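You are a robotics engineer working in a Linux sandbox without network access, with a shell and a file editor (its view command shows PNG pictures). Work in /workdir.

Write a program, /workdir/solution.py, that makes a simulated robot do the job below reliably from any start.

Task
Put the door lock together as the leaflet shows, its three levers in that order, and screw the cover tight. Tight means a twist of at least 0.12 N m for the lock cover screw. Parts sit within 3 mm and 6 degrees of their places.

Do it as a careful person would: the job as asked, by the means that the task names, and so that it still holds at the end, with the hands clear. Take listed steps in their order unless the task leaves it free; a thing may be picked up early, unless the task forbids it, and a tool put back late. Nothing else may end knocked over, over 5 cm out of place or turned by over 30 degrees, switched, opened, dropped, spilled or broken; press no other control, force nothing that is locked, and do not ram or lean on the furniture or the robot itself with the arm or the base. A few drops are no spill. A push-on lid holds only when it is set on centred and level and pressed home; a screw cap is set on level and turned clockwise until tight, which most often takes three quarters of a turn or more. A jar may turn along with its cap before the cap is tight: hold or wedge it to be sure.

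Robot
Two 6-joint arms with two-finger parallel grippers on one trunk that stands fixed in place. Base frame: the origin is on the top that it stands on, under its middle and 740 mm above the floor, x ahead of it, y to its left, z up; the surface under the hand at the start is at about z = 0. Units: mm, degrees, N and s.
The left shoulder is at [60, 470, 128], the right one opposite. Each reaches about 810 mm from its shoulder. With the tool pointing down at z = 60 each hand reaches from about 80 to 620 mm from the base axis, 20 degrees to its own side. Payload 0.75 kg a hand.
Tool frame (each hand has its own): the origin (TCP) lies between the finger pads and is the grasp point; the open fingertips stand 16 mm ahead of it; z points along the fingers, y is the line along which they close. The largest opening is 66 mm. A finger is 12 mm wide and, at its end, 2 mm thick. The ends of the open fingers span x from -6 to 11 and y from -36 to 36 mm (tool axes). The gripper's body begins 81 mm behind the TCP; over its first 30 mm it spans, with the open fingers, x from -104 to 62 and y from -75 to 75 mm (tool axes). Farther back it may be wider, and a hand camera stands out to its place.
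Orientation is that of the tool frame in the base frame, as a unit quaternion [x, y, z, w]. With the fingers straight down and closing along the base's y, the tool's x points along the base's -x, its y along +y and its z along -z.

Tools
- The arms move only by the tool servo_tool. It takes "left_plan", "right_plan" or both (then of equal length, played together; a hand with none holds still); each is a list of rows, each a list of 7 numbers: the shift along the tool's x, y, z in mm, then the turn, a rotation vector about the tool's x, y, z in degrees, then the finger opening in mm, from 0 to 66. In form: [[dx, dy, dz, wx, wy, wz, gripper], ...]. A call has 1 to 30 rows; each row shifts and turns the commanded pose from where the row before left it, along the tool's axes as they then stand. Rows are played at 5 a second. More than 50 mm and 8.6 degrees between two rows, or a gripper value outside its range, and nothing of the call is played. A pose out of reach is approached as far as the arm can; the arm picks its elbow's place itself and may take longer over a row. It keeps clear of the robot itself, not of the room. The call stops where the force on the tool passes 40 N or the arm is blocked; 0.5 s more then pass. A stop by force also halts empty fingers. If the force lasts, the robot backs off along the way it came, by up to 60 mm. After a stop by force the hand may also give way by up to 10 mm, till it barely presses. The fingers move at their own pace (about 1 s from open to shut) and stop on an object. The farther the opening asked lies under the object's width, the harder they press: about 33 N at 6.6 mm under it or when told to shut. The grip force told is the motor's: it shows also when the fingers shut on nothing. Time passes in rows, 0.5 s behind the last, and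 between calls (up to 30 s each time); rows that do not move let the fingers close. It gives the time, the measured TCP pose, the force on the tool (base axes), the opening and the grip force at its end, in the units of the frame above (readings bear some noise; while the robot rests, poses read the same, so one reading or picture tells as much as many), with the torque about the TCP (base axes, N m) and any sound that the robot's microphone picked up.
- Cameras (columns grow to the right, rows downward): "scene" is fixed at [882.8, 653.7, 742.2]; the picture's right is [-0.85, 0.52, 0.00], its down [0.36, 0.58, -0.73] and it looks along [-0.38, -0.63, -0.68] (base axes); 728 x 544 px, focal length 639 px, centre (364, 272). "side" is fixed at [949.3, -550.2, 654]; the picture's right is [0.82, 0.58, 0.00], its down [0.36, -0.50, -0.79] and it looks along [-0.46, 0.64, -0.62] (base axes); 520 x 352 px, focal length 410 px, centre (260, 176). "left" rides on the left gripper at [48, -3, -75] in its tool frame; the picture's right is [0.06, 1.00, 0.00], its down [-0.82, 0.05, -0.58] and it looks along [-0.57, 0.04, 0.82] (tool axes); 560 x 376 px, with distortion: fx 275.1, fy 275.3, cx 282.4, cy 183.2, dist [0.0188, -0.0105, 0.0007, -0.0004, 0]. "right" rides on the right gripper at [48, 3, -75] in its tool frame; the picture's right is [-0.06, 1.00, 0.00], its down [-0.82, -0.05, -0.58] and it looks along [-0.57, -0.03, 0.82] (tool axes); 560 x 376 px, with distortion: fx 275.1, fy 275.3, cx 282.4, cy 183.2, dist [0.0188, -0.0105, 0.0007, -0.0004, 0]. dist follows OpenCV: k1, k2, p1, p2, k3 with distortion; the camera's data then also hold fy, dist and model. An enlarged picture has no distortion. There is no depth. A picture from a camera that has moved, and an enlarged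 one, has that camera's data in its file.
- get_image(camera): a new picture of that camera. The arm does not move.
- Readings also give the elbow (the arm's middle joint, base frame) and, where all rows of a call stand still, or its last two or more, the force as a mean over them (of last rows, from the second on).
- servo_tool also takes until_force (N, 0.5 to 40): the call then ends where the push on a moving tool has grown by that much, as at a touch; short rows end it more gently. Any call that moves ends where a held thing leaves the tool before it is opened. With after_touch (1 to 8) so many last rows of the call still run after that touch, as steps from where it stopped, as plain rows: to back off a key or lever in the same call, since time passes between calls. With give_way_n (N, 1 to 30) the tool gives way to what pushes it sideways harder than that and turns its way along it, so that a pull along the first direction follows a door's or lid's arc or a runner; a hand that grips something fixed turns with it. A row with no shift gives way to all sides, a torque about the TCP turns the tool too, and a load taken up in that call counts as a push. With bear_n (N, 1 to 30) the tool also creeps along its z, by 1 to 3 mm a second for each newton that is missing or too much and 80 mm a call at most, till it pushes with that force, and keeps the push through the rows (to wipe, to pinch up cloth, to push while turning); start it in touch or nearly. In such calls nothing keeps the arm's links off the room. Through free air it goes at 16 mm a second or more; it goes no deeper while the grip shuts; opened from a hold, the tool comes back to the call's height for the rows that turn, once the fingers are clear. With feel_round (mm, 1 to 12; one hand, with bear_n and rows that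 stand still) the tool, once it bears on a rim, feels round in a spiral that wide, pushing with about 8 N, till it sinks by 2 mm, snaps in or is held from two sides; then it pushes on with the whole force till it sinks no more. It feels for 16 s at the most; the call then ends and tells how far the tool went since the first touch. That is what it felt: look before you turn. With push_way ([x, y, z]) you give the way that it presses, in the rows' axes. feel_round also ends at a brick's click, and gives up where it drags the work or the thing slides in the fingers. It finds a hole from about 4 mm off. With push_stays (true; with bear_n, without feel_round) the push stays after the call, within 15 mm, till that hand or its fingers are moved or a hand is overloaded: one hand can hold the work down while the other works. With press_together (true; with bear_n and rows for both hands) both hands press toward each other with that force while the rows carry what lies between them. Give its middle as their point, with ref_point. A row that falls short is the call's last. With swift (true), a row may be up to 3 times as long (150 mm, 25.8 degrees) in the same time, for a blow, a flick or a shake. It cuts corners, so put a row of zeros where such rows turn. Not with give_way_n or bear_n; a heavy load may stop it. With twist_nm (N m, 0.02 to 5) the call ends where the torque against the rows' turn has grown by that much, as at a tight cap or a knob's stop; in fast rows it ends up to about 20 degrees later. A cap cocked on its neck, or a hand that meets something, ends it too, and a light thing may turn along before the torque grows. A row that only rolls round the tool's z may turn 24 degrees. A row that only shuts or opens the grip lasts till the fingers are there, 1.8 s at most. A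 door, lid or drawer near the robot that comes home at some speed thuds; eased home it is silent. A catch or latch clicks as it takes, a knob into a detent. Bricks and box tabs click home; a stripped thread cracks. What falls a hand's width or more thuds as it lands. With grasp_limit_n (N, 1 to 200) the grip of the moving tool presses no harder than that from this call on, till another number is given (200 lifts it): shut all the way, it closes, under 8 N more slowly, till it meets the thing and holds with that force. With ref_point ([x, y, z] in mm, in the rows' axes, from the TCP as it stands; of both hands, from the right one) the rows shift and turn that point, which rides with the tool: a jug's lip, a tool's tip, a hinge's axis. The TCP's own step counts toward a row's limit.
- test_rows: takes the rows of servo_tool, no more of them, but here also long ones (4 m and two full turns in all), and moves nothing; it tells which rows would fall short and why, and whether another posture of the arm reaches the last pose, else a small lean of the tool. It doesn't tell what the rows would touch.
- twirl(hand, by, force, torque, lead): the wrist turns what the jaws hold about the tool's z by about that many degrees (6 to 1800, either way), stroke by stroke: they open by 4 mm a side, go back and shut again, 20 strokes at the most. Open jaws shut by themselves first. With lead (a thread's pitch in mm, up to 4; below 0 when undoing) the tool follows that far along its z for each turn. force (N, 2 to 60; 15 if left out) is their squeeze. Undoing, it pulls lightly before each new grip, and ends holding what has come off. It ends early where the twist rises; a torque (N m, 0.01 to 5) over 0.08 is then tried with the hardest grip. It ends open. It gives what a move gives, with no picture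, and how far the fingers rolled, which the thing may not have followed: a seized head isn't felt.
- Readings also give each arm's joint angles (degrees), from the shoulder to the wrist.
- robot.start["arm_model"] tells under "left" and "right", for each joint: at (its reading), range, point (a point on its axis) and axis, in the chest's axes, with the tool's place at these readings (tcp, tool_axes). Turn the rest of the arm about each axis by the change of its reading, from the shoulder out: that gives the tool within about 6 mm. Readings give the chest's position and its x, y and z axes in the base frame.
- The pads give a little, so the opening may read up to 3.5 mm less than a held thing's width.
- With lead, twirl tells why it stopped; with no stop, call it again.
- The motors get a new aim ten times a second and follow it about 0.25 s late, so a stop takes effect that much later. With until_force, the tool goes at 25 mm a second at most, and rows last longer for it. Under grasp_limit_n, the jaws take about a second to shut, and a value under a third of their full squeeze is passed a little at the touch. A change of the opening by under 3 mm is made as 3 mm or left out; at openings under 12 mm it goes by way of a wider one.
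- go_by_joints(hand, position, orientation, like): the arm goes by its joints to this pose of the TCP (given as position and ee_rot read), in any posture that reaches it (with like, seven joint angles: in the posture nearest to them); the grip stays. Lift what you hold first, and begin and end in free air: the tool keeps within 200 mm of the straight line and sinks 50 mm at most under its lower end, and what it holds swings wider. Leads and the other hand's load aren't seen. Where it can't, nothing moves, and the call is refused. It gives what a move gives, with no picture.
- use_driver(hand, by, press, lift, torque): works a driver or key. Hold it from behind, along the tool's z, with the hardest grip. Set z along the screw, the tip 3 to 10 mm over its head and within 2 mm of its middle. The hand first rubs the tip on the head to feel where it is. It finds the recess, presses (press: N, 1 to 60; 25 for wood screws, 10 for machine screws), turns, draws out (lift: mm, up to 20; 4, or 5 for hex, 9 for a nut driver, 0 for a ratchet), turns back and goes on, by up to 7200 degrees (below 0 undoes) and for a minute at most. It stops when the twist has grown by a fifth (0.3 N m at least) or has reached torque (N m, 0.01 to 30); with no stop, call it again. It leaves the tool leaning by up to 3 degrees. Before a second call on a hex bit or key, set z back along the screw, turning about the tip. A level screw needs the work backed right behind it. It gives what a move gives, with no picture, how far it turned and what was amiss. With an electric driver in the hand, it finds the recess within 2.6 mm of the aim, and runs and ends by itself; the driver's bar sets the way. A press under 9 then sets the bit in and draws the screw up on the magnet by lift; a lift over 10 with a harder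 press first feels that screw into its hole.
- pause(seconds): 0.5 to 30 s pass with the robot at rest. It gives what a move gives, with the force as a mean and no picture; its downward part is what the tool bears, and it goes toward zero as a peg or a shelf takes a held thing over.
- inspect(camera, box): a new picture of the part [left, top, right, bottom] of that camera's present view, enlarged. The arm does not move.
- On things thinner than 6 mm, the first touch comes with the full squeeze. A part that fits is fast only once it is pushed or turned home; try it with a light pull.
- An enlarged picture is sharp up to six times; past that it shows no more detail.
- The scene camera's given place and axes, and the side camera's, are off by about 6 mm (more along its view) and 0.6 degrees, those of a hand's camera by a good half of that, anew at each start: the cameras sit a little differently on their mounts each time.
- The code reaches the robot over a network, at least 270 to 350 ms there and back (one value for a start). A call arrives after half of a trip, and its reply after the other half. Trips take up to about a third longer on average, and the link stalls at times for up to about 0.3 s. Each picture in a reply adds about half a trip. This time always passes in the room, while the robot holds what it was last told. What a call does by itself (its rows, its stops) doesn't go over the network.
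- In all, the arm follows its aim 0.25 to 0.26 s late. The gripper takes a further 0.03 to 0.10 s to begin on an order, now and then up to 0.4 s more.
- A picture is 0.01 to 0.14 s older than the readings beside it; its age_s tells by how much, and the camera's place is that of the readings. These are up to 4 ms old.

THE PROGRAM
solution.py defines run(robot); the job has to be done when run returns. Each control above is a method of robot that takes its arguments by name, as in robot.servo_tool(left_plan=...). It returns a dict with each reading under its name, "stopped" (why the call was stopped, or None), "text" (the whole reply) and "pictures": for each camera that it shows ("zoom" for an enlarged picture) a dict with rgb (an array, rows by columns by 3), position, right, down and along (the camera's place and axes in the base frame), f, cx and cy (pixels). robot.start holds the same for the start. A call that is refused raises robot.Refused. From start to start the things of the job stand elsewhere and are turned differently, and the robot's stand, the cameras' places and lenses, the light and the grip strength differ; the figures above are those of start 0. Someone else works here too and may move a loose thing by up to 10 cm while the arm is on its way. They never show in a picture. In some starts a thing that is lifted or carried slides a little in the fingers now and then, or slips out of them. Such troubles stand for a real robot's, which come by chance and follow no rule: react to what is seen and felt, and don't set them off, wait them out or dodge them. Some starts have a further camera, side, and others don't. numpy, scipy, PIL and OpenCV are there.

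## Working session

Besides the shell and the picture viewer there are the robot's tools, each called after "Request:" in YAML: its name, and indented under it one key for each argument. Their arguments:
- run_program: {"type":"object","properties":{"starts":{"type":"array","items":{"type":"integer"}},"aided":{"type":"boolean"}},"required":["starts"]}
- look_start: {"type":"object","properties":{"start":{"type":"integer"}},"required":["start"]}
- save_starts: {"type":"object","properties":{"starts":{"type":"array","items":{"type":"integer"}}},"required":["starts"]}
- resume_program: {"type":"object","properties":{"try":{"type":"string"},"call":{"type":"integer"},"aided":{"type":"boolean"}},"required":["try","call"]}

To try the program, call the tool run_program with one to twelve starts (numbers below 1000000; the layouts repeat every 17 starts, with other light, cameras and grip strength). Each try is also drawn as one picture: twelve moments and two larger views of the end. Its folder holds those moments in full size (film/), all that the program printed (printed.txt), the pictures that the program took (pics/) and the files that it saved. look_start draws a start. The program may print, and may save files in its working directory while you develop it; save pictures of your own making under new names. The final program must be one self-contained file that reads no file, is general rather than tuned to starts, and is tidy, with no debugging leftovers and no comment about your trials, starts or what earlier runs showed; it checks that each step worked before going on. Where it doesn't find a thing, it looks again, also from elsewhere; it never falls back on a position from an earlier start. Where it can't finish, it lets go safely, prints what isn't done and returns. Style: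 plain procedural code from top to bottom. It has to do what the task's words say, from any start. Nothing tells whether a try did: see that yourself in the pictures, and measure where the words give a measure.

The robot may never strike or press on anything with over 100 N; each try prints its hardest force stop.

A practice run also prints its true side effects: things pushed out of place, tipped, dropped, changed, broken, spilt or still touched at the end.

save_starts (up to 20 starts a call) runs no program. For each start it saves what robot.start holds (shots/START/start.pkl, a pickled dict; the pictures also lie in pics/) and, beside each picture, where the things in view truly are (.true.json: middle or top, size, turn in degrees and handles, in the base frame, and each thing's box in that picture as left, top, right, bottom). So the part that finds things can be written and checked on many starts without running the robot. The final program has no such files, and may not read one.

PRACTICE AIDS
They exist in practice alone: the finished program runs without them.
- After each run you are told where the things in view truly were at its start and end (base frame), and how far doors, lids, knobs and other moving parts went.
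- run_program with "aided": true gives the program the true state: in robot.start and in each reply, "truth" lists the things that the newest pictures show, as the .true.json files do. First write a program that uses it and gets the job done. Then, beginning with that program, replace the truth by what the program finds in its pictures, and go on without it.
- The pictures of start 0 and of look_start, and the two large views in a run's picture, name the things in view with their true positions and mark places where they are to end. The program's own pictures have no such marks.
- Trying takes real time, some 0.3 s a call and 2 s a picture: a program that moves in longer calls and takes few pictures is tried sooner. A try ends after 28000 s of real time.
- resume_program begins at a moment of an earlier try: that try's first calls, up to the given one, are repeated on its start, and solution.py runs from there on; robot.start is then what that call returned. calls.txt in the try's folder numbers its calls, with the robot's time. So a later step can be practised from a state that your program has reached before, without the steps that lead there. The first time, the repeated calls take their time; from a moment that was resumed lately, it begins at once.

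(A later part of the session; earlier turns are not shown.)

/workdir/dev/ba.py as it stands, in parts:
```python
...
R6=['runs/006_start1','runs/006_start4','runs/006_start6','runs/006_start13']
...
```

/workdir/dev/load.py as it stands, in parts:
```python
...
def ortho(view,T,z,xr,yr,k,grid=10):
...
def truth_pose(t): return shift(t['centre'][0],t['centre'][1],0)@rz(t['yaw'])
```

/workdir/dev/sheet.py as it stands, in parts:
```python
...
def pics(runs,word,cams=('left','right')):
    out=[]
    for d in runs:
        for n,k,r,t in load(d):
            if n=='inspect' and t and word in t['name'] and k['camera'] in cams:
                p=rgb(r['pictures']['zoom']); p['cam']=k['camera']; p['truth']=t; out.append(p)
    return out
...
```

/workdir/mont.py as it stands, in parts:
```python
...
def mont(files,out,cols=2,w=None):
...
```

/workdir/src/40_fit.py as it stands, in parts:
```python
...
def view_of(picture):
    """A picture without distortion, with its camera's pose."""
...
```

```bash
cd /workdir && cat dev/load.py dev/ba.py dev/sheet.py dev/rec.py dev/kin.py dev/m_case.py mont.py
```

```text
"""Development only: runs the source pieces in one namespace."""
import glob,sys
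sys.path.insert(0,'/workdir/dev'); sys.path.insert(0,'/workdir')
for _f in sorted(glob.glob('/workdir/src/*.py')): exec(compile(open(_f).read(),_f,'exec'))
from PIL import Image
from mont import mont
import rec
np.set_printoptions(precision=2,suppress=True,linewidth=170)
def draw(view,items,k=1,others=(),im=None,crop=None):
    im=cv2.resize(view['rgb'],None,fx=k,fy=k,interpolation=cv2.INTER_CUBIC) if im is None else im
    allp=[]
    for n,(m,T) in enumerate(items):
        s=showing(m,T,view,others); px=(project(view,apply(T,m['points'][s]))+.5)*k-.5; allp.append(px)
        for p in px: cv2.circle(im,(int(p[0]*16),int(p[1]*16)),10,[(255,0,0),(0,255,0),(0,255,255),(255,0,255)][n%4],-1,cv2.LINE_AA,4)
    if crop and len(np.vstack(allp)):
        p=np.vstack(allp); c=(p.min(0)+p.max(0))/2; s=max((p.max(0)-p.min(0))*[1,1.33])/2+crop
        im=cv2.getRectSubPix(im,(int(2*s),int(1.5*s)),tuple(map(float,c)))
    return im
def ortho(view,T,z,xr,yr,k,grid=10):
    xs=np.arange(xr[0],xr[1],1/k); ys=np.arange(yr[1],yr[0],-1/k); X,Y=np.meshgrid(xs,ys)
    px=project(view,apply(T,np.stack([X,Y,0*X+z],-1))).astype(np.float32)
    im=cv2.remap(view['rgb'],px[...,0],px[...,1],cv2.INTER_CUBIC)
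    im=(255*(im/255.)**.7).astype(np.uint8)
    for x in np.arange(np.ceil(xr[0]/grid)*grid,xr[1],grid):
        cv2.putText(im,'%d'%x,(int((x-xr[0])*k)-8,12),0,.4,(255,0,0),1)
        for y in np.arange(np.ceil(yr[0]/grid)*grid,yr[1],grid):
            cv2.drawMarker(im,(int(round((x-xr[0])*k)),int(round((yr[1]-y)*k))),(255,0,0),0,5,1)
    for y in np.arange(np.ceil(yr[0]/grid)*grid,yr[1],grid): cv2.putText(im,'%d'%y,(0,int((yr[1]-y)*k)+4),0,.4,(255,0,0),1)
    return im
def truth_pose(t): return shift(t['centre'][0],t['centre'][1],0)@rz(t['yaw'])
from load import *
from sheet import pics
import pickle,time
R6=['runs/006_start1','runs/006_start4','runs/006_start6','runs/006_start13']
def corners_of(build,P):
    b,r=build(P); return np.vstack(list(b)+[p for p,_ in r])
def ba(build,P,obs,fixed=(),widths=(3,2,1.5,1,1,1),sig=1.0,spacing=1.0,quiet=False,use=None):
    """obs: list of dict(view,T,prior,anchor)"""
    names=[k for k in P if k not in fixed]; P=dict(P); P0=dict(P)
    for w in widths:
        MM={}
        for arg in set(a for o in obs for _,a in o.get('views',[(0,0)])):
            Q={**P,'arg':arg}; C=corners_of(build,Q)
            MM[arg]=shape(*build(Q),spacing=spacing),np.stack([(corners_of(build,{**Q,k:Q[k]+.01})-C)/.01 for k in names],-1)
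        H=np.eye(len(names))/sig**2; g=np.array([P0[k]-P[k] for k in names])/sig**2; back=[]
        for o in obs:
            T=o['T']; rows=[]
            for v,arg in o.get('views') or [(o['view'],0)]:
                m,dC=MM[arg]; s=showing(m,T,v,o.get('others',()))
                if use: s=s[use(m,s)]
                if len(s)<5: continue
                px,n,J,l=edge_geometry(m,T,v,s); d,c=edge_offsets(v,px,n,w)
                dP=dC[m['i'][s]]*(1-m['part'][s])[:,None,None]+dC[m['j'][s]]*m['part'][s][:,None,None]
                rows.append((J,np.einsum('ni,nik->nk',J[:,:3]@T[:3,:3],dP),d,c*np.minimum(l/6,1)/(1+(d/w)**2)**2/w**2))
            if not rows: back.append(None); continue
            J,K,d,W=(np.concatenate(c) for c in zip(*rows))
            A=J.T@(J*W[:,None])+o['prior']; B=J.T@(K*W[:,None]); a=J.T@(d*W)+o['prior']@gap(T,o['anchor'])
            H+=K.T@(K*W[:,None])-B.T@inv(A)@B; g+=K.T@(d*W)-B.T@inv(A)@a; back.append((A,B,a))
        x=np.linalg.solve(H,g)
        for k,dx in zip(names,x): P[k]+=dx
        for o,b in zip(obs,back):
            if b: o['T']=nudged(o['T'],inv(b[0])@(b[2]-b[1]@x))
    sd=np.sqrt(np.diag(inv(H)))
    if not quiet: print(' '.join('%s=%.2f%s'%(k,P[k],'?' if s>.12 else '') for k,s in zip(names,sd)))
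    return P,m
class D(dict):
    __getattr__=dict.__getitem__
import sys; sys.path.insert(0,'/workdir/dev'); sys.path.insert(0,'/workdir')
from rec import *; from mont import mont; import cv2
def pics(runs,word,cams=('left','right')):
    out=[]
    for d in runs:
        for n,k,r,t in load(d):
            if n=='inspect' and t and word in t['name'] and k['camera'] in cams:
                p=rgb(r['pictures']['zoom']); p['cam']=k['camera']; p['truth']=t; out.append(p)
    return out
if __name__=='__main__':
    P=pics(sys.argv[5:],sys.argv[1],sys.argv[2].split(','))
    ims=[]
    for p in P:
        im=p['rgb'].copy(); cv2.putText(im,p['file'].split('start')[1].replace('/pics',''),(5,18),0,0.6,(255,0,0),2); ims.append(im)
    mont(ims,'m1.png',int(sys.argv[3]),int(sys.argv[4]) or None)
"""Development only: records all calls of a try, and loads them again with their pictures."""
import pickle,glob,os,time
import numpy as np
class Rec:
    def __init__(s,robot):
        s._r=robot; s.start=robot.start; s.Refused=robot.Refused; s._f=open('log.pkl','wb'); s._put('start',{},robot.start); s.tag=None
    def _put(s,name,k,r):
        r=dict(r); r['pictures']={c:{a:b for a,b in p.items() if a!='rgb'} for c,p in r.get('pictures',{}).items()}
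        pickle.dump((name,k,r,getattr(s,'tag',None) if name!='start' else None),s._f); s._f.flush()
    def __getattr__(s,name):
        if name.startswith('_'): raise AttributeError(name)
        def call(**k):
            r=getattr(s._r,name)(**k); s._put(name,k,r); return r
        return call
def load(d):
    L=[]
    with open(d+'/log.pkl','rb') as f:
        while True:
            try: L.append(pickle.load(f))
            except (EOFError,pickle.UnpicklingError): break
    files=sorted(glob.glob(d+'/pics/*.png'),key=lambda f:int(os.path.basename(f).split('_')[0]))
    for n,k,r,t in L:
        for c,p in r['pictures'].items():
            f=[x for x in files if x.endswith('_'+c+'.png')]
            if f: p['file']=f[0]; files.remove(f[0])
    return L
def rgb(p):
    from PIL import Image
    if 'rgb' not in p: p['rgb']=np.array(Image.open(p['file']).convert('RGB'))
    return p
import numpy as np, cv2
from scipy.spatial.transform import Rotation as Rot
def frame(R=None,p=(0,0,0)):
    T=np.eye(4); T[:3,3]=p
    if R is not None: T[:3,:3]=R
    return T
def rot(v): return cv2.Rodrigues(np.radians(np.asarray(v,float)))[0]
def rotvec(R): return Rot.from_matrix(R[:3,:3]).as_rotvec(degrees=True)
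def Rz(a): return frame(rot([0,0,a]))
def Ry(a): return frame(rot([0,a,0]))
def Rx(a): return frame(rot([a,0,0]))
def Tr(x,y,z): return frame(None,(x,y,z))
inv=np.linalg.inv
SH={'left':np.array([60,470,128.]),'right':np.array([60,-470,128.])}
SG={'left':np.array([-1,1,1,-1,1,-1]),'right':np.ones(6)}
def fk(h,q):
    return Tr(*SH[h])@Rz(q[0])@Ry(q[1])@Tr(60,0,300)@Ry(q[2])@Tr(0,0,300)@Rz(q[3])@Ry(q[4])@Tr(0,0,199.7)@Rz(q[5])
def ik(h,T):
    w=T[:3,3]-199.7*T[:3,2]-SH[h]
    a=np.hypot(60,300); r=np.hypot(w[0],w[1]); d=np.linalg.norm(w)
    if d>a+300: return None
    q0=np.degrees(np.arctan2(w[1],w[0]))
    up=np.degrees(np.arctan2(r,w[2])-np.arccos((a*a+d*d-9e4)/(2*a*d)))
    bend=180-np.degrees(np.arccos((a*a+9e4-d*d)/(600*a)))
    o=np.degrees(np.arctan2(60,300)); q1=up-o; q2=bend+o
    M=(Rz(q0)@Ry(q1+q2))[:3,:3].T@T[:3,:3]
    return np.array([q0,q1,q2,*np.degrees([np.arctan2(M[1,2],M[0,2]),np.arccos(np.clip(M[2,2],-1,1)),np.arctan2(M[2,1],-M[2,0])])])
def pose(r,h): return frame(Rot.from_quat(r[h+'_ee_rot']).as_matrix(),r[h+'_position'])
def qread(r,h): return np.delete(r[h+'_joint angles'],2)*SG[h]
def row(A,B,w):
    D=inv(A)@B
    return [*map(float,D[:3,3]),*map(float,rotvec(D)),float(w)]
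def line(A,B,mm=30,deg=7):
    v=rotvec(A[:3,:3].T@B[:3,:3]); n=int(max(1,np.ceil(np.linalg.norm(B[:3,3]-A[:3,3])/mm),np.ceil(np.linalg.norm(v)/deg)))
    return [frame(A[:3,:3]@rot(v*k/n),A[:3,3]+(B[:3,3]-A[:3,3])*k/n) for k in range(1,n+1)]
DOWN=Ry(180)
from ba import *
def build(P):
    p=D(P); f=p.floor; t=p.top
    B=[box(-95,95,-70,70,p.mat,p.block),box(-73,73,-47,47,p.block,f),
       box(-73,73,-47,-p.wy,f,t),box(-73,73,p.wy,47,f,t),box(p.wx,73,-47,47,f,t),
       box(-73,-p.wx,p.n1,47,f,t),box(-73,-p.wx,p.n3,p.n2,f,t),box(-73,-p.wx,-47,p.n4,f,t),
       rod(p.ax,p.ay,p.pr,f,p.pt),rod(p.bx,p.by,p.pr,f,p.pt),rod(p.rx,p.ry,p.ro,f,p.rt),
       lathe(p.cx,p.cy,(p.cr,f),(p.cr,p.cs),(p.ctr,p.ct)),lathe(p.dx,p.dy,(p.cr,f),(p.cr,p.cs),(p.ctr,p.ct)),
       lathe(p.ex,p.ey,(p.er,f),(p.er,p.et-1.5),(p.er-.6,p.et)),
       box(p.g0,p.g1,p.gy+p.gi,p.gy+p.go,f,p.gt),box(p.g0,p.g1,p.gy-p.go,p.gy-p.gi,f,p.gt),
       box(p.s0,p.s1,p.sy+p.si,p.sy+p.so,f,p.st),box(p.s0,p.s1,p.sy-p.so,p.sy-p.si,f,p.st),
       box(p.k0,p.k1,p.sy-p.kw,p.sy+p.kw,f,p.kt)]
    return B,[rim(circle(p.ax,p.ay,p.hr),p.pt),rim(circle(p.bx,p.by,p.hr),p.pt),rim(circle(p.rx,p.ry,p.ri),p.rt)]
P=dict(mat=2,block=22,floor=26.5,top=44,wy=44,wx=70,n1=37,n2=19,n3=-14,n4=-38,ax=-32,ay=2,bx=54,by=-12,pr=5.6,pt=44,hr=2.5,rx=2,ry=2,ro=11.2,ri=7.7,rt=32.5,
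 cx=-52,cy=2,dx=20,dy=-26,cr=2.5,cs=47,ctr=1.3,ct=50,ex=4.5,ey=16,er=1.5,et=37,g0=8,g1=14.5,gy=28,gi=4.7,go=6.7,gt=33,s0=30,s1=45.5,sy=28,si=6,so=8,st=33,k0=52,k1=56,kw=7,kt=39)
if __name__=='__main__':
    m=shape(*build(P)); obs=[]
    for p in pics(R6,'case',('scene','side','left','right')):
        v=view_of(p); T0=truth_pose(p['truth']); hand=p['cam'] in('left','right')
        fl=flatten(v,T0[:3,3]+[0,0,33],170,1.5)
        best=None
        for s,T in sweep(fl,m,[T0@rz(a) for a in range(-8,9,2)],40,keep=2):
            pr=stiffness(20,5 if hand else .7)
            T,_=fit(m,T,[v],pr,4 if hand else 2); s=support(m,T,v)[0]
            if best is None or s>best[0]: best=s,T
        if best[0]>.35: obs.append(dict(view=v,T=best[1],prior=pr,anchor=best[1],p=p,T0=T0))
        else: print('drop',p['file'],best[0])
    print(len(obs))
    for k in range(2): P,m=ba(build,P,obs,fixed=('block',),sig=2)
    print([round(support(m,o['T'],o['view'])[0],2) for o in obs])
    pickle.dump((P,[(o['p']['file'],o['p']['cam'],o['T'],o['T0'],o['view']['pose']) for o in obs]),open('case_ba.pkl','wb'))
    mont([draw(o['view'],[(m,o['T'])],3,crop=-150) for o in [o for o in obs if o['p']['cam']=='scene'][1:3]]+[draw(o['view'],[(m,o['T'])],4)[:800,500:1700] for o in [o for o in obs if o['p']['cam']=='right'][2:4]],'m1.png',2,950)
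import sys, numpy as np, cv2
from PIL import Image
def mont(files,out,cols=2,w=None):
    ims=[np.array(Image.open(f).convert('RGB')) if isinstance(f,str) else f for f in files]
    W=w or max(i.shape[1] for i in ims)
    ims=[cv2.resize(i,(W,int(i.shape[0]*W/i.shape[1])),interpolation=cv2.INTER_AREA if W<i.shape[1] else cv2.INTER_CUBIC) for i in ims]
    H=max(i.shape[0] for i in ims)
    rows=(len(ims)+cols-1)//cols
    M=np.zeros((rows*H,cols*W,3),np.uint8)
    for k,i in enumerate(ims):
        M[(k//cols)*H:(k//cols)*H+i.shape[0],(k%cols)*W:(k%cols+1)*W]=i
    Image.fromarray(M).save(out)
if __name__=='__main__':
    mont(sys.argv[4:],sys.argv[1],int(sys.argv[2]),int(sys.argv[3]) or None)
```

```bash
cd /workdir && cat solution.py dev/m_fing.py && ls runs/002_start6/pics && cat shots/0/pics/*scene*.true.json | head -c 4000
```

```text
import sys,pickle,time; sys.path.insert(0,'/workdir/dev')
from kin import *
from rec import Rec
def run(robot):
    robot=Rec(robot)
    cmd={h:pose(robot.start,h) for h in SH}
    def play(h,Ts,w=66,**k):
        for i in range(0,len(Ts),30):
            rows=[]
            for T in Ts[i:i+30]: rows.append(row(cmd[h],T,w)); cmd[h]=T
            r=robot.servo_tool(**{h+'_plan':rows},**k)
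        return r
    def jmove(h,T,w=66):
        a,b=ik(h,cmd[h]),ik(h,T); n=2
        while True:
            Ts=[fk(h,a+(b-a)*k/n) for k in range(n+1)]
            if all(np.linalg.norm(x[:3,3]-y[:3,3])<45 and np.linalg.norm(rotvec(inv(x)@y))<8 for x,y in zip(Ts,Ts[1:])): break
            n+=1
        return play(h,Ts[1:]+Ts[-1:],w)
    park={'left':Tr(330,560,220)@DOWN,'right':Tr(330,-560,220)@DOWN}
    for h in park: play(h,line(cmd[h],park[h]))
    r=robot.get_image(camera='scene'); truth=r['truth']
    if 'side' in robot.start['pictures']:
        r=robot.get_image(camera='side'); truth+= [t for t in r['truth'] if t not in truth]
    things=[t for t in truth if any(k in t['name'] for k in('case','bolt','spring','follower','lever','cover','driver','board'))]
    for cam in('scene','side'):
        if cam not in robot.start['pictures']: continue
        p=robot.start['pictures'][cam]; H,W=p['rgb'].shape[:2]
        for t in things:
            if 'lever' in t['name'] and 'brass' not in t['name']: continue
            d=np.array(t['centre'])-p['position']; z=d@p['along']; u=p['cx']+p['f']*d@p['right']/z; v=p['cy']+p['f']*d@p['down']/z
            s=max(W/12,p['f']*(np.linalg.norm(t['size'])/2+10)/z); s2=s*H/W
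            u=np.clip(u,s,W-s); v=np.clip(v,s2,H-s2)
            robot.tag=t; robot.inspect(camera=cam,box=[int(u-s),int(v-s2),int(u+s),int(v+s2)])
    for h in SH:
        for t in things:
            c=np.array(t['centre']); n=t['name']
            if 'board' in n or ('case' not in n and (c[1]>0)!=(h=='left')): continue
            az=np.degrees(np.arctan2(*(c-SH[h])[1::-1]))
            views=[(0,0),(90,0),(-90,0),(160,30),(45,15),(-45,15),(0,30),(0,50),(-150,20)] if 'case' in n else [(t['yaw']-az,0),(t['yaw']-az+90,15)]
            for yaw,lean in views:
                yaw=(yaw+90)%180-90 if 'case' not in n else yaw
                dist=max(60,t['size'][0]*.8)+ (60 if 'driver' in n else 0)
                for l in range(lean,60,5):
                    T=Tr(*c)@Rz(az)@Ry(-l)@Rz(yaw)@DOWN@Tr(5,0,-dist)
                    q=ik(h,T)
                    if q is not None and q[2]>35 and abs(q[5])<170 and q[4]>20 and T[2,3]>(130 if h=='left' else 70): break
                    if q is not None and T[2,3]<=(130 if h=='left' else 70): dist+=25
                else: continue
                if h=='left' and cmd[h][1,3]>500: jmove(h,Tr(0,0,220-T[2,3])@T if ik(h,Tr(0,0,220-T[2,3])@T) is not None else T)
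                jmove(h,T)
                robot.tag=t
                zoom=np.clip(dist+75,0,999)/ (t['size'][0]+45)*376/275*.95
                zoom=float(np.clip(zoom,1.2,5)); v=183-275*np.tan(np.radians(34.8)-np.arctan2(43,75+dist)); s=280/zoom; s2=188/zoom
                v=np.clip(v,s2,376-s2)
                robot.inspect(camera=h,box=[int(280-s),int(v-s2),int(280+s),int(v+s2)])
        jmove(h,park[h])
        for w in (66,40,20,0):
            play(h,[park[h]]*2,w); robot.tag={'name':'fingers'}; robot.inspect(camera=h,box=[130,60,430,260])
        play(h,[park[h]]*2,66)
from ba import *
MOUNT={'left':nudged(np.eye(4),np.array([47.9,-2.78,-75.1,-28.03,-26.46,83.61])),'right':nudged(np.eye(4),np.array([47.95,2.76,-75.2,-26.84,-28.51,90.22]))}
def build(P):
    p=D(P); w=p.arg/2+p.g
    f=np.array([(p.x1,w,16),(p.x1,w+p.t,16),(p.x1-p.wd,w+p.t,16),(p.x1-p.wd,w,16),(p.X1,w+p.yi,-30),(p.X1,w+p.yo,-30),(p.X0,w+p.yo,-30),(p.X0,w+p.yi,-30)])
    return [f,f*[1,-1,1]],[]
P=dict(x1=5,t=1.5,wd=9.3,X1=15.5,X0=-15,yi=1,yo=18,g=0)
obs=[]
def use(m,s): return m['points'][s,2]>-25
for d in R6:
  for h in MOUNT:
    V=[]
    for p,w in zip(pics([d],'fingers',(h,)),(66,40,20)):
        v=view_of(p); v['pose']=MOUNT[h]; V.append((v,w))
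    pr=stiffness(5,.3); v=V[0][0]; m=shape(*build({**P,'arg':66}),spacing=.4)
    best=max((fit(m,shift(x,y,z),[v],pr,2,anchor=np.eye(4))[0] for x in(-4,0,4,8) for y in(-4,0,4) for z in(-4,4)),key=lambda T:support(m,T,v,slack=2)[0])
    obs.append(dict(views=V,T=best,prior=pr,anchor=np.eye(4),h=h))
for k in range(2): P,m=ba(build,P,obs,fixed=('x1',),widths=(8,6,6,4,4,3,2,1.5,1,1),sig=5,use=use,spacing=.4)
for o in obs: print(o['h'],gap(np.eye(4),o['T']),(inv(o['T'])@MOUNT[o['h']])[:3,3]-MOUNT[o['h']][:3,3],[round(support(shape(*build({**P,'arg':w})),o['T'],v)[0],2) for v,w in o['views']])
mont([draw(v,[(shape(*build({**P,'arg':w})),o['T'])],2)[100:600] for o in (obs[0],obs[6]) for v,w in o['views'][::2]],'m1.png',2,800)
000_left.json
000_left.png
000_right.json
000_right.png
000_scene.json
000_scene.png
000_side.json
000_side.png
002_zoom.json
002_zoom.png
003_zoom.json
003_zoom.png
004_zoom.json
004_zoom.png
005_zoom.json
005_zoom.png
006_zoom.json
006_zoom.png
008_zoom.json
008_zoom.png
009_zoom.json
009_zoom.png
010_zoom.json
010_zoom.png
011_zoom.json
011_zoom.png
012_zoom.json
012_zoom.png
013_zoom.json
013_zoom.png
014_zoom.json
014_zoom.png
015_zoom.json
015_zoom.png
{"time_s": 0.0, "things": [{"name": "rim lock case", "centre": [482.0, 22.0, 25.0], "size": [190.0, 140.0, 50.0], "yaw": -151.0, "tilt": 0, "foot_top_z": [0.0, 50.0], "box": [301, 242, 432, 351]}, {"name": "latch bolt", "centre": [326.0, -237.0, 14.0], "size": [108.0, 26.0, 13.0], "yaw": 140.0, "tilt": 9, "foot_top_z": [0.0, 29.0], "box": [340, 177, 394, 197]}, {"name": "latch spring", "centre": [382.0, -165.0, 14.0], "size": [28.0, 10.0, 10.0], "yaw": 77.0, "tilt": 0, "foot_top_z": [9.0, 19.0], "box": [357, 208, 366, 220]}, {"name": "spindle follower", "centre": [405.0, -319.0, 17.0], "size": [32.0,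 16.0, 15.0], "yaw": -101.0, "tilt": 0, "foot_top_z": [9.0, 24.0], "box": [308, 172, 316, 182]}, {"name": "dead bolt", "centre": [430.0, -220.0, 25.0], "size": [116.0, 22.0, 15.0], "yaw": 90.0, "tilt": 0, "foot_top_z": [17.0, 32.0], "box": [306, 184, 346, 224]}, {"name": "brass lock lever", "centre": [530.0, -272.0, 19.0], "size": [66.0, 20.0, 3.0], "yaw": 90.0, "tilt": 0, "foot_top_z": [17.0, 20.0], "box": [254, 197, 276, 218]}, {"name": "blued lock lever", "centre": [485.0, -272.0, 19.0], "size": [66.0, 20.0, 3.0], "yaw": 90.0, "tilt": 0, "foot_top_z": [17.0, 20.0], "box": [276, 190, 297, 210]}, {"name": "copper lock lever", "centre": [575.0, -272.0, 19.0], "size": [66.0, 20.0, 3.0], "yaw": 90.0, "tilt": 0, "foot_top_z": [17.0, 20.0], "box": [232, 204, 254, 225]}, {"name": "lock cover", "centre": [500.0, 390.0, 19.0], "size": [146.0, 94.0, 14.0], "yaw": -101.0, "tilt": 9, "foot_top_z": [0.0, 38.0], "box": [452, 411, 571, 539]}, {"name": "lock cover screw", "centre": [483.0, 269.0, 13.0], "size": [9.0, 9.0, 14.0], "yaw": 119.0, "tilt": 75, "foot_top_z": [5.0, 20.0], "box": [457, 393, 464, 404]}, {"name": "lock cover screw", "centre": [458.0, 172.0, 4.0], "size": [9.0, 9.0, 14.0], "yaw": 117.0, "tilt": 76, "foot_top_z": [-4.0, 11.0], "box": [431, 346, 438, 355]}, {"name": "lock leaflet", "centre": [179.0, 97.0, 133.0], "size": [420.0, 193.0, 265.0], "yaw": 91.0, "tilt": 0, "foot_top_z": [0.0, 265.0], "box": [422, 78, 718, 361]}, {"name": "short screwdriver", "centre": [380.0, 346.0, 57.0], "size": [95.0, 36.0, 33.0], "yaw": -78.0, "tilt": 83, "foot_top_z": [8.0, 107.0], "handles": [[380.0, 349.0, 83.0]], "box": [552, 358, 584, 398]}, {"name": "lock cover board", "centre": [461.0, 299.0, 23.0], "size": [210.0, 270.0, 45.0], "yaw": 97.0, "tilt": 0, "foot_top_z": [0.0, 45.0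], "box": [364, 322, 609, 527]}, {"name": "lock parts board", "centre": [470.0, -220.0, 9.0], "size": [210.0, 270.0, 17.0], "yaw": 90.0, "tilt": 0, "foot_top_z": [0.0, 17.0], "box": [219, 170, 397, 276]}]}
```

View /workdir/start0/pics/000_scene.png

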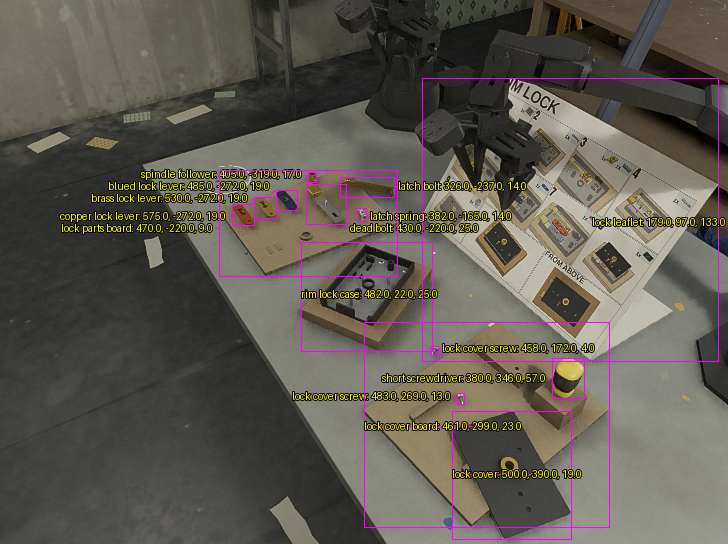

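```bash
cd /workdir && python mont.py m1.png 4 480 runs/002_start6/pics/00[2-6]_zoom.png runs/002_start6/pics/00[89]_zoom.png runs/002_start6/pics/01*_zoom.png
```

```text
(no output)
```

View /workdir/m1.png

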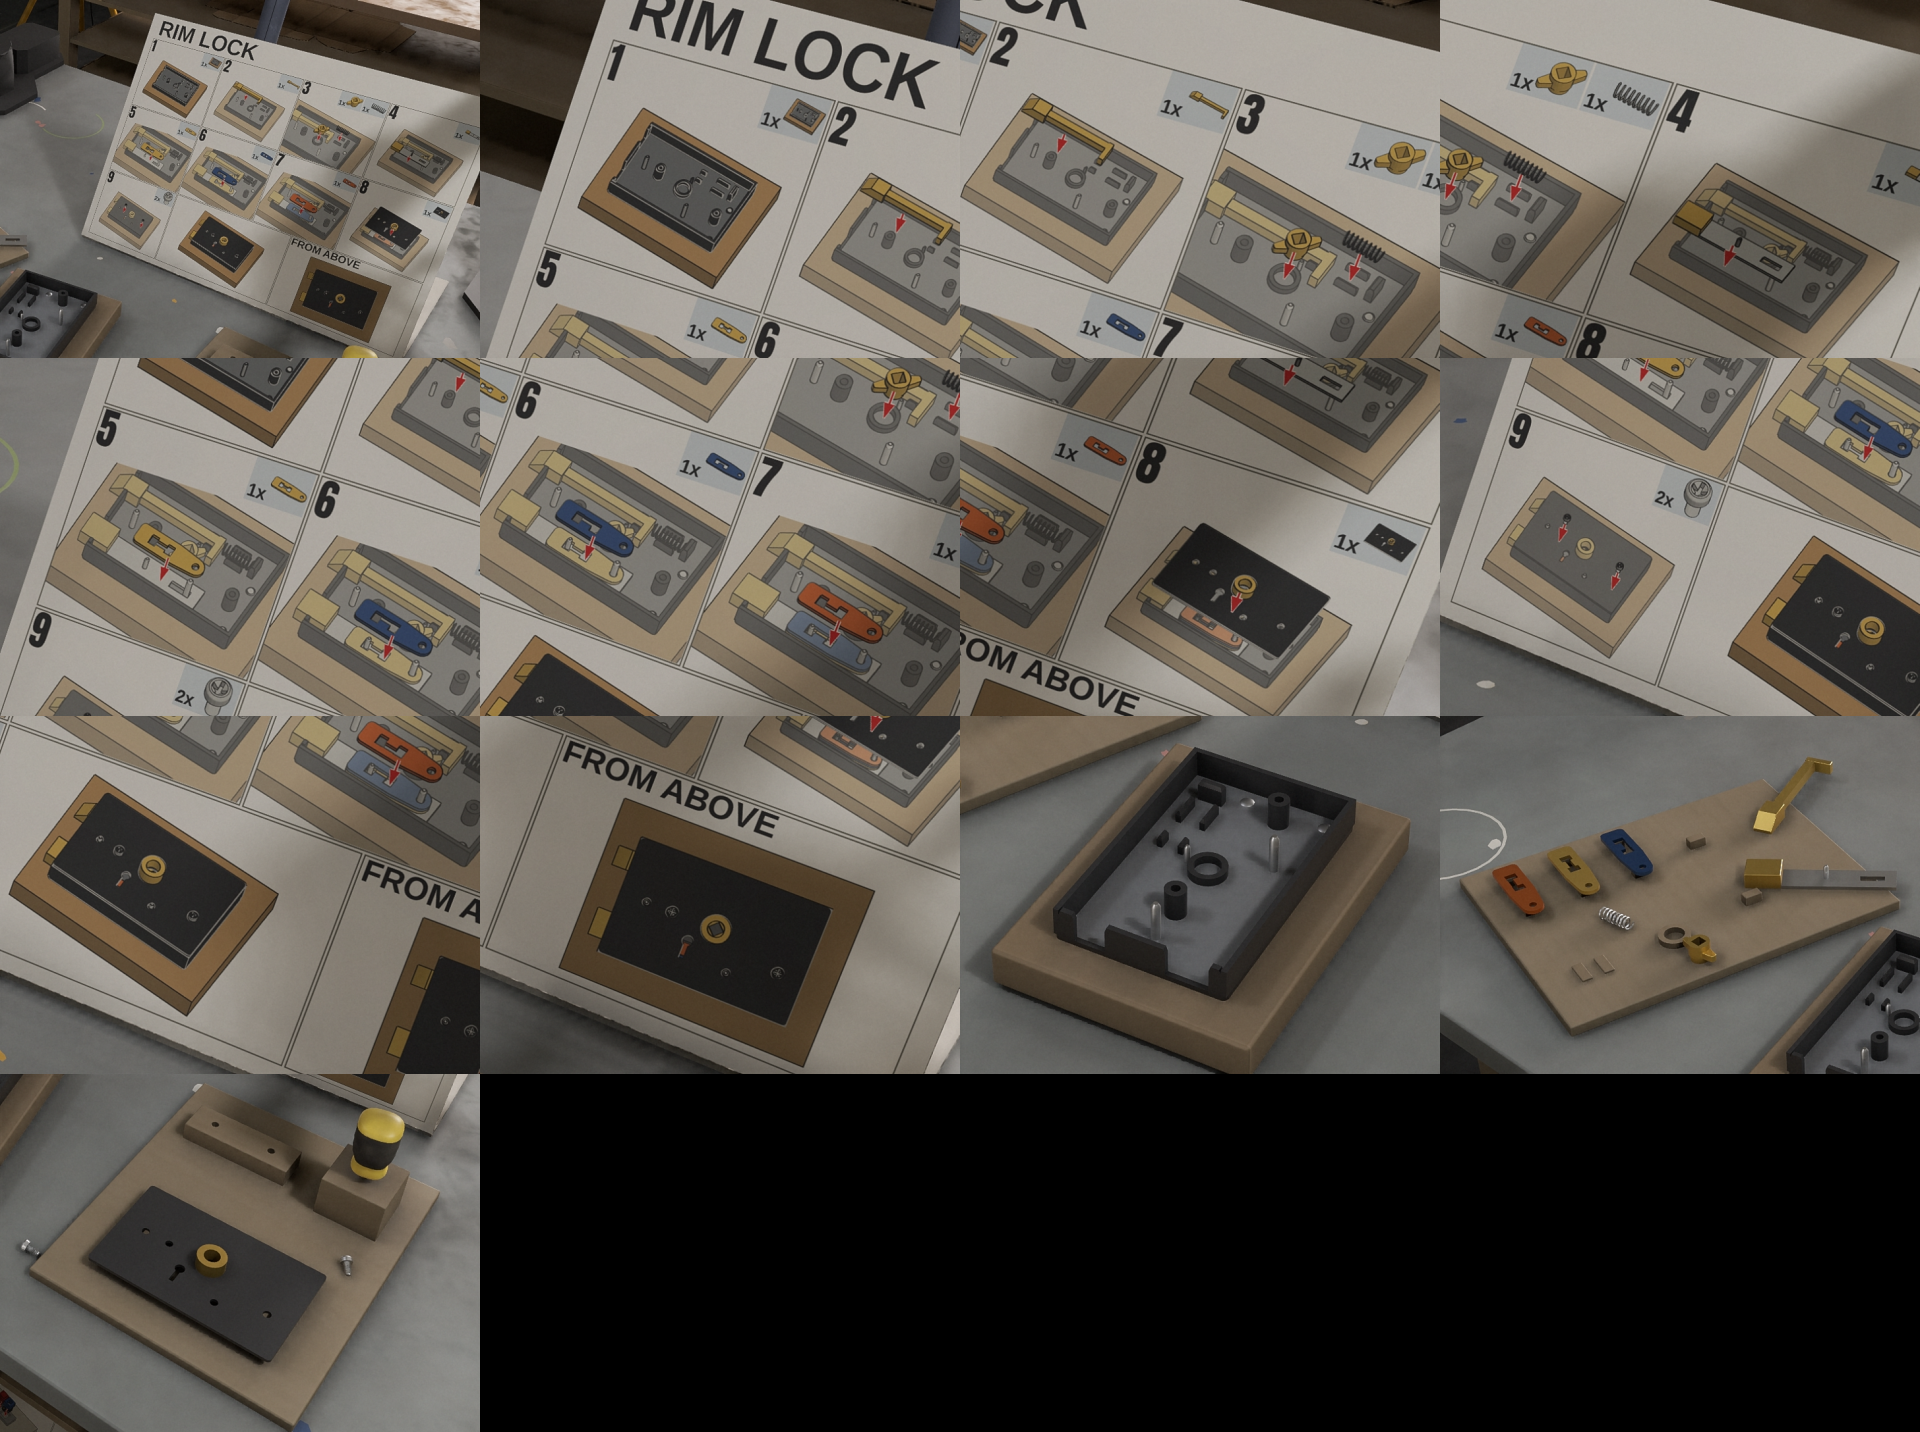

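```bash
cd /workdir && python dev/sheet.py "latch bolt" right,scene 4 480 runs/006_start{1,4,6,13} && cp m1.png m2.png && python dev/sheet.py "dead bolt" right,scene 4 480 runs/006_start{1,4,6,13}
```

```text
(no output)
```

View /workdir/m2.png

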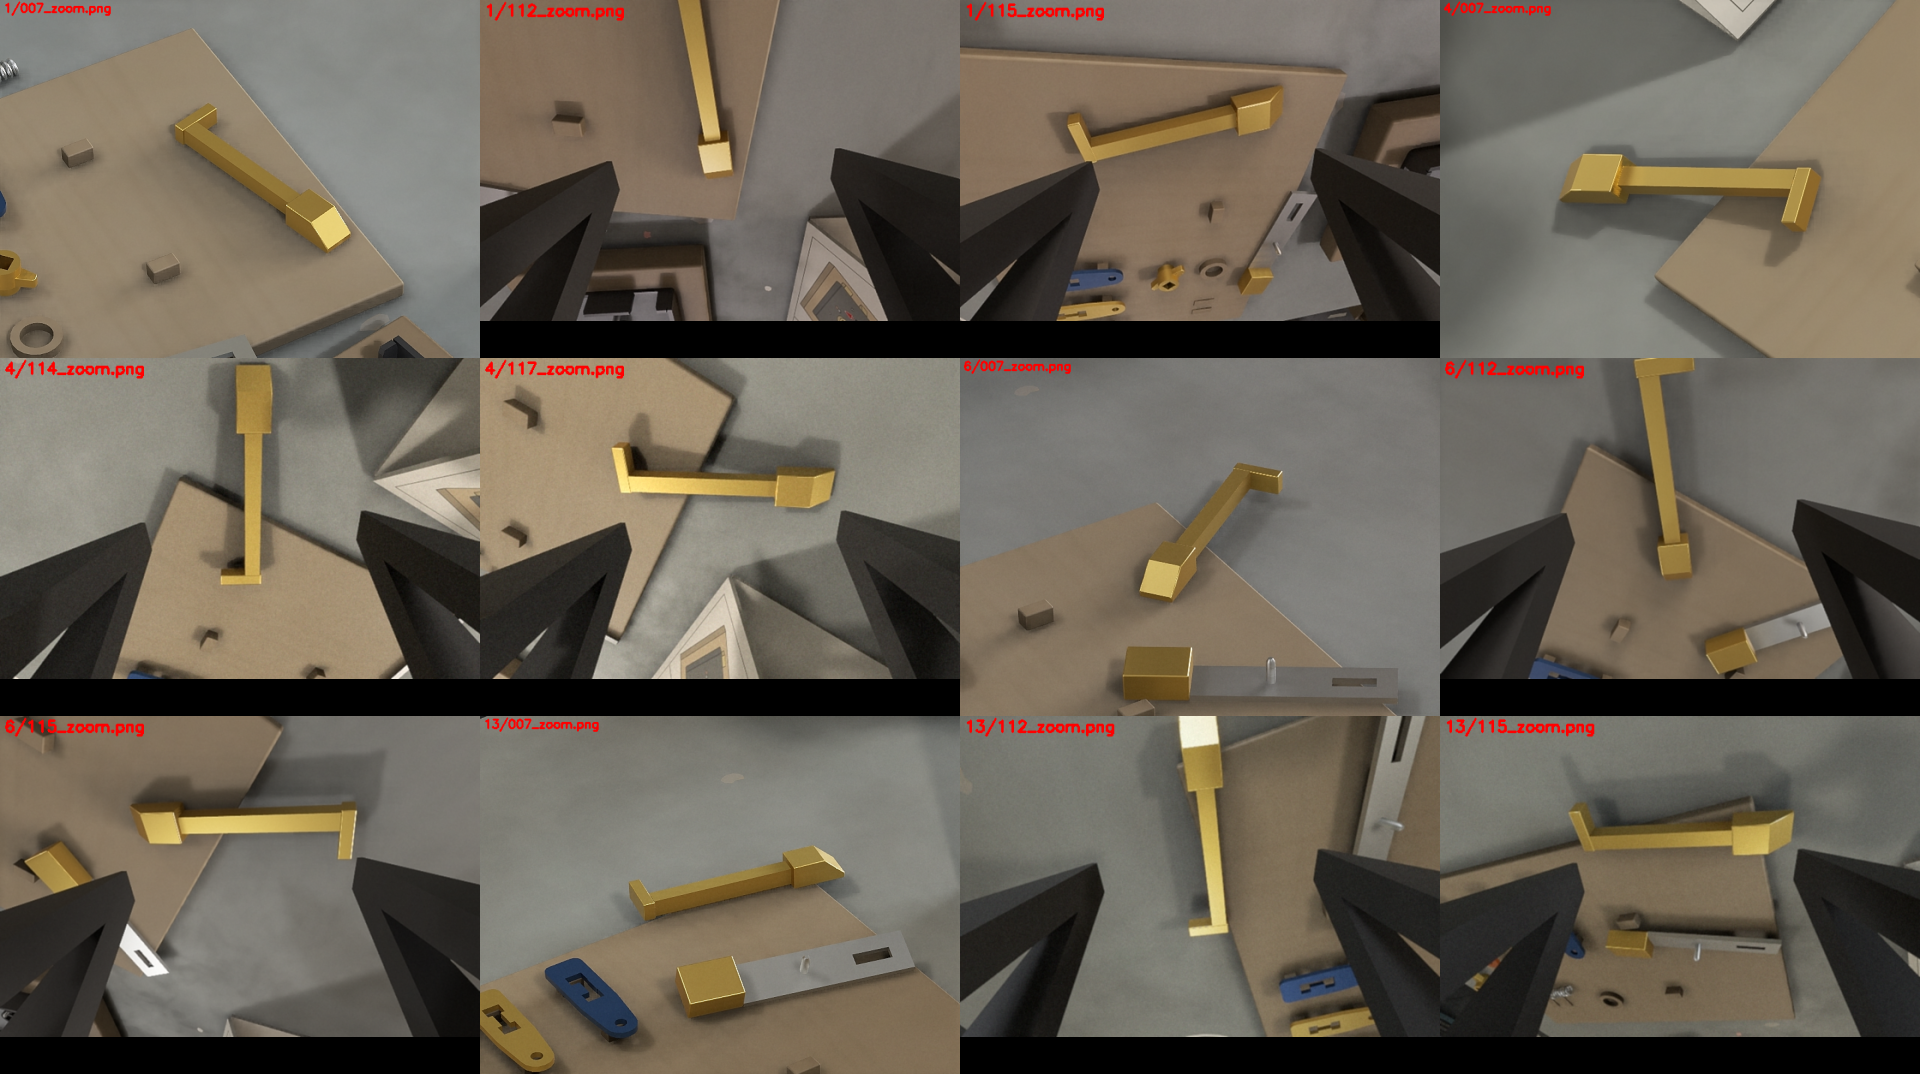

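View /workdir/m1.png

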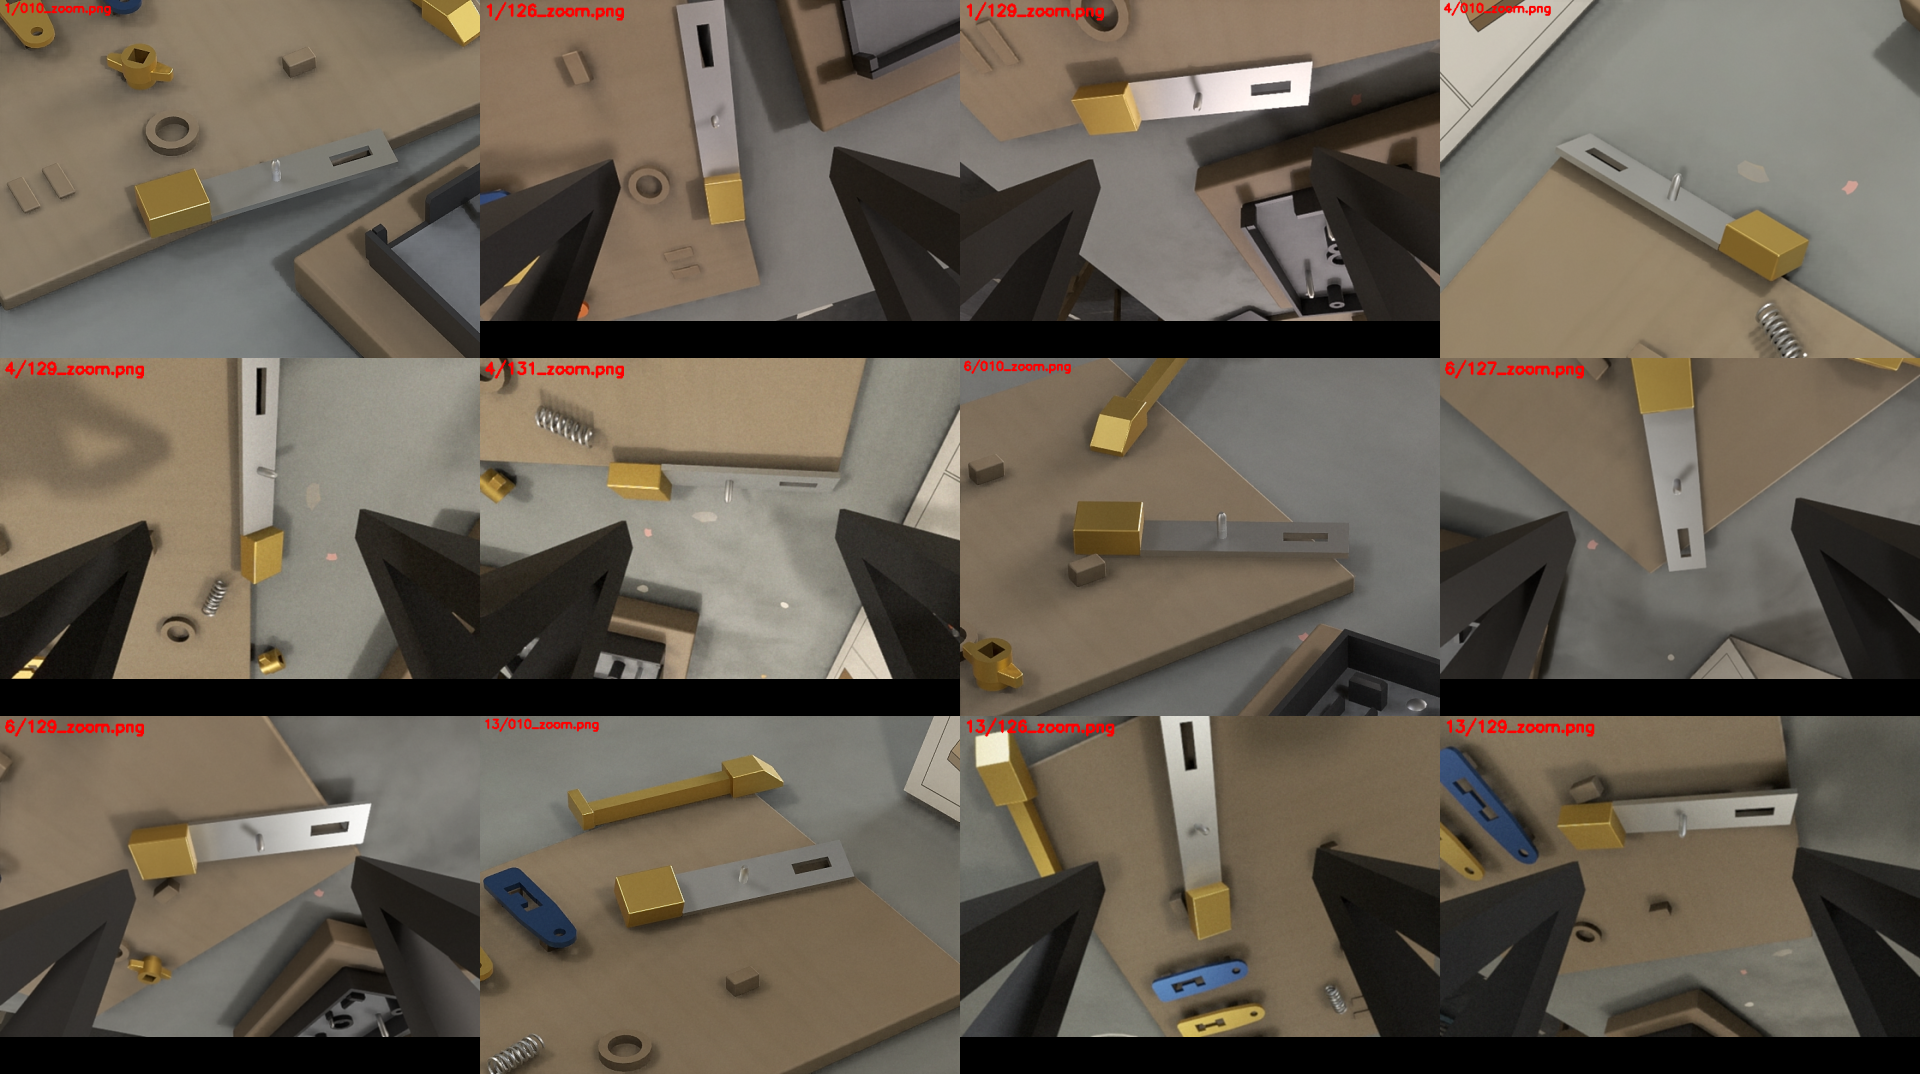

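```bash
cd /workdir && cat > /tmp/a.py <<'E'
import sys; sys.path.insert(0,'/workdir/dev')
from ba import *
ims=[]
for word,z in (('latch bolt',19),('dead bolt',13)):
    for p in pics(R6,word,('scene','side')):
        t=p['truth']; print(p['file'],t['centre'],t['yaw'],t['tilt'],t['foot_top_z'])
        if 'start1/' in p['file'] or 'start6/' in p['file']:
            ims.append(ortho(view_of(p),truth_pose(t),z,(-75,75),(-30,30),6.3))
mont(ims,'m1.png',2)
E
python /tmp/a.py
```

```text
runs/006_start1/pics/007_zoom.png [370.0, -244.0, 16.0] -81.0 0 [9.0, 22.0]
runs/006_start1/pics/020_zoom.png [370.0, -244.0, 16.0] -81.0 0 [9.0, 22.0]
runs/006_start4/pics/007_zoom.png [287.0, -359.0, 14.0] 26.0 8 [0.0, 27.0]
runs/006_start4/pics/020_zoom.png [287.0, -359.0, 14.0] 26.0 8 [0.0, 27.0]
runs/006_start6/pics/007_zoom.png [329.0, -244.0, 16.0] -160.0 0 [9.0, 22.0]
runs/006_start6/pics/020_zoom.png [329.0, -244.0, 16.0] -160.0 0 [9.0, 22.0]
runs/006_start13/pics/007_zoom.png [352.0, -331.0, 16.0] -20.0 0 [9.0, 22.0]
runs/006_start13/pics/020_zoom.png [352.0, -331.0, 16.0] -20.0 0 [9.0, 22.0]
runs/006_start1/pics/010_zoom.png [495.0, -170.0, 17.0] 166.0 0 [9.0, 24.0]
runs/006_start1/pics/023_zoom.png [495.0, -170.0, 17.0] 166.0 0 [9.0, 24.0]
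runs/006_start4/pics/010_zoom.png [363.0, -175.0, 13.0] 178.0 40 [0.0, 26.0]
runs/006_start4/pics/023_zoom.png [363.0, -175.0, 13.0] 178.0 40 [0.0, 26.0]
runs/006_start6/pics/010_zoom.png [401.0, -149.0, 17.0] 129.0 0 [9.0, 24.0]
runs/006_start6/pics/023_zoom.png [401.0, -149.0, 17.0] 129.0 0 [9.0, 24.0]
runs/006_start13/pics/010_zoom.png [387.0, -247.0, 20.0] 157.0 22 [9.0, 31.0]
runs/006_start13/pics/023_zoom.png [387.0, -247.0, 20.0] 157.0 22 [9.0, 31.0]
```

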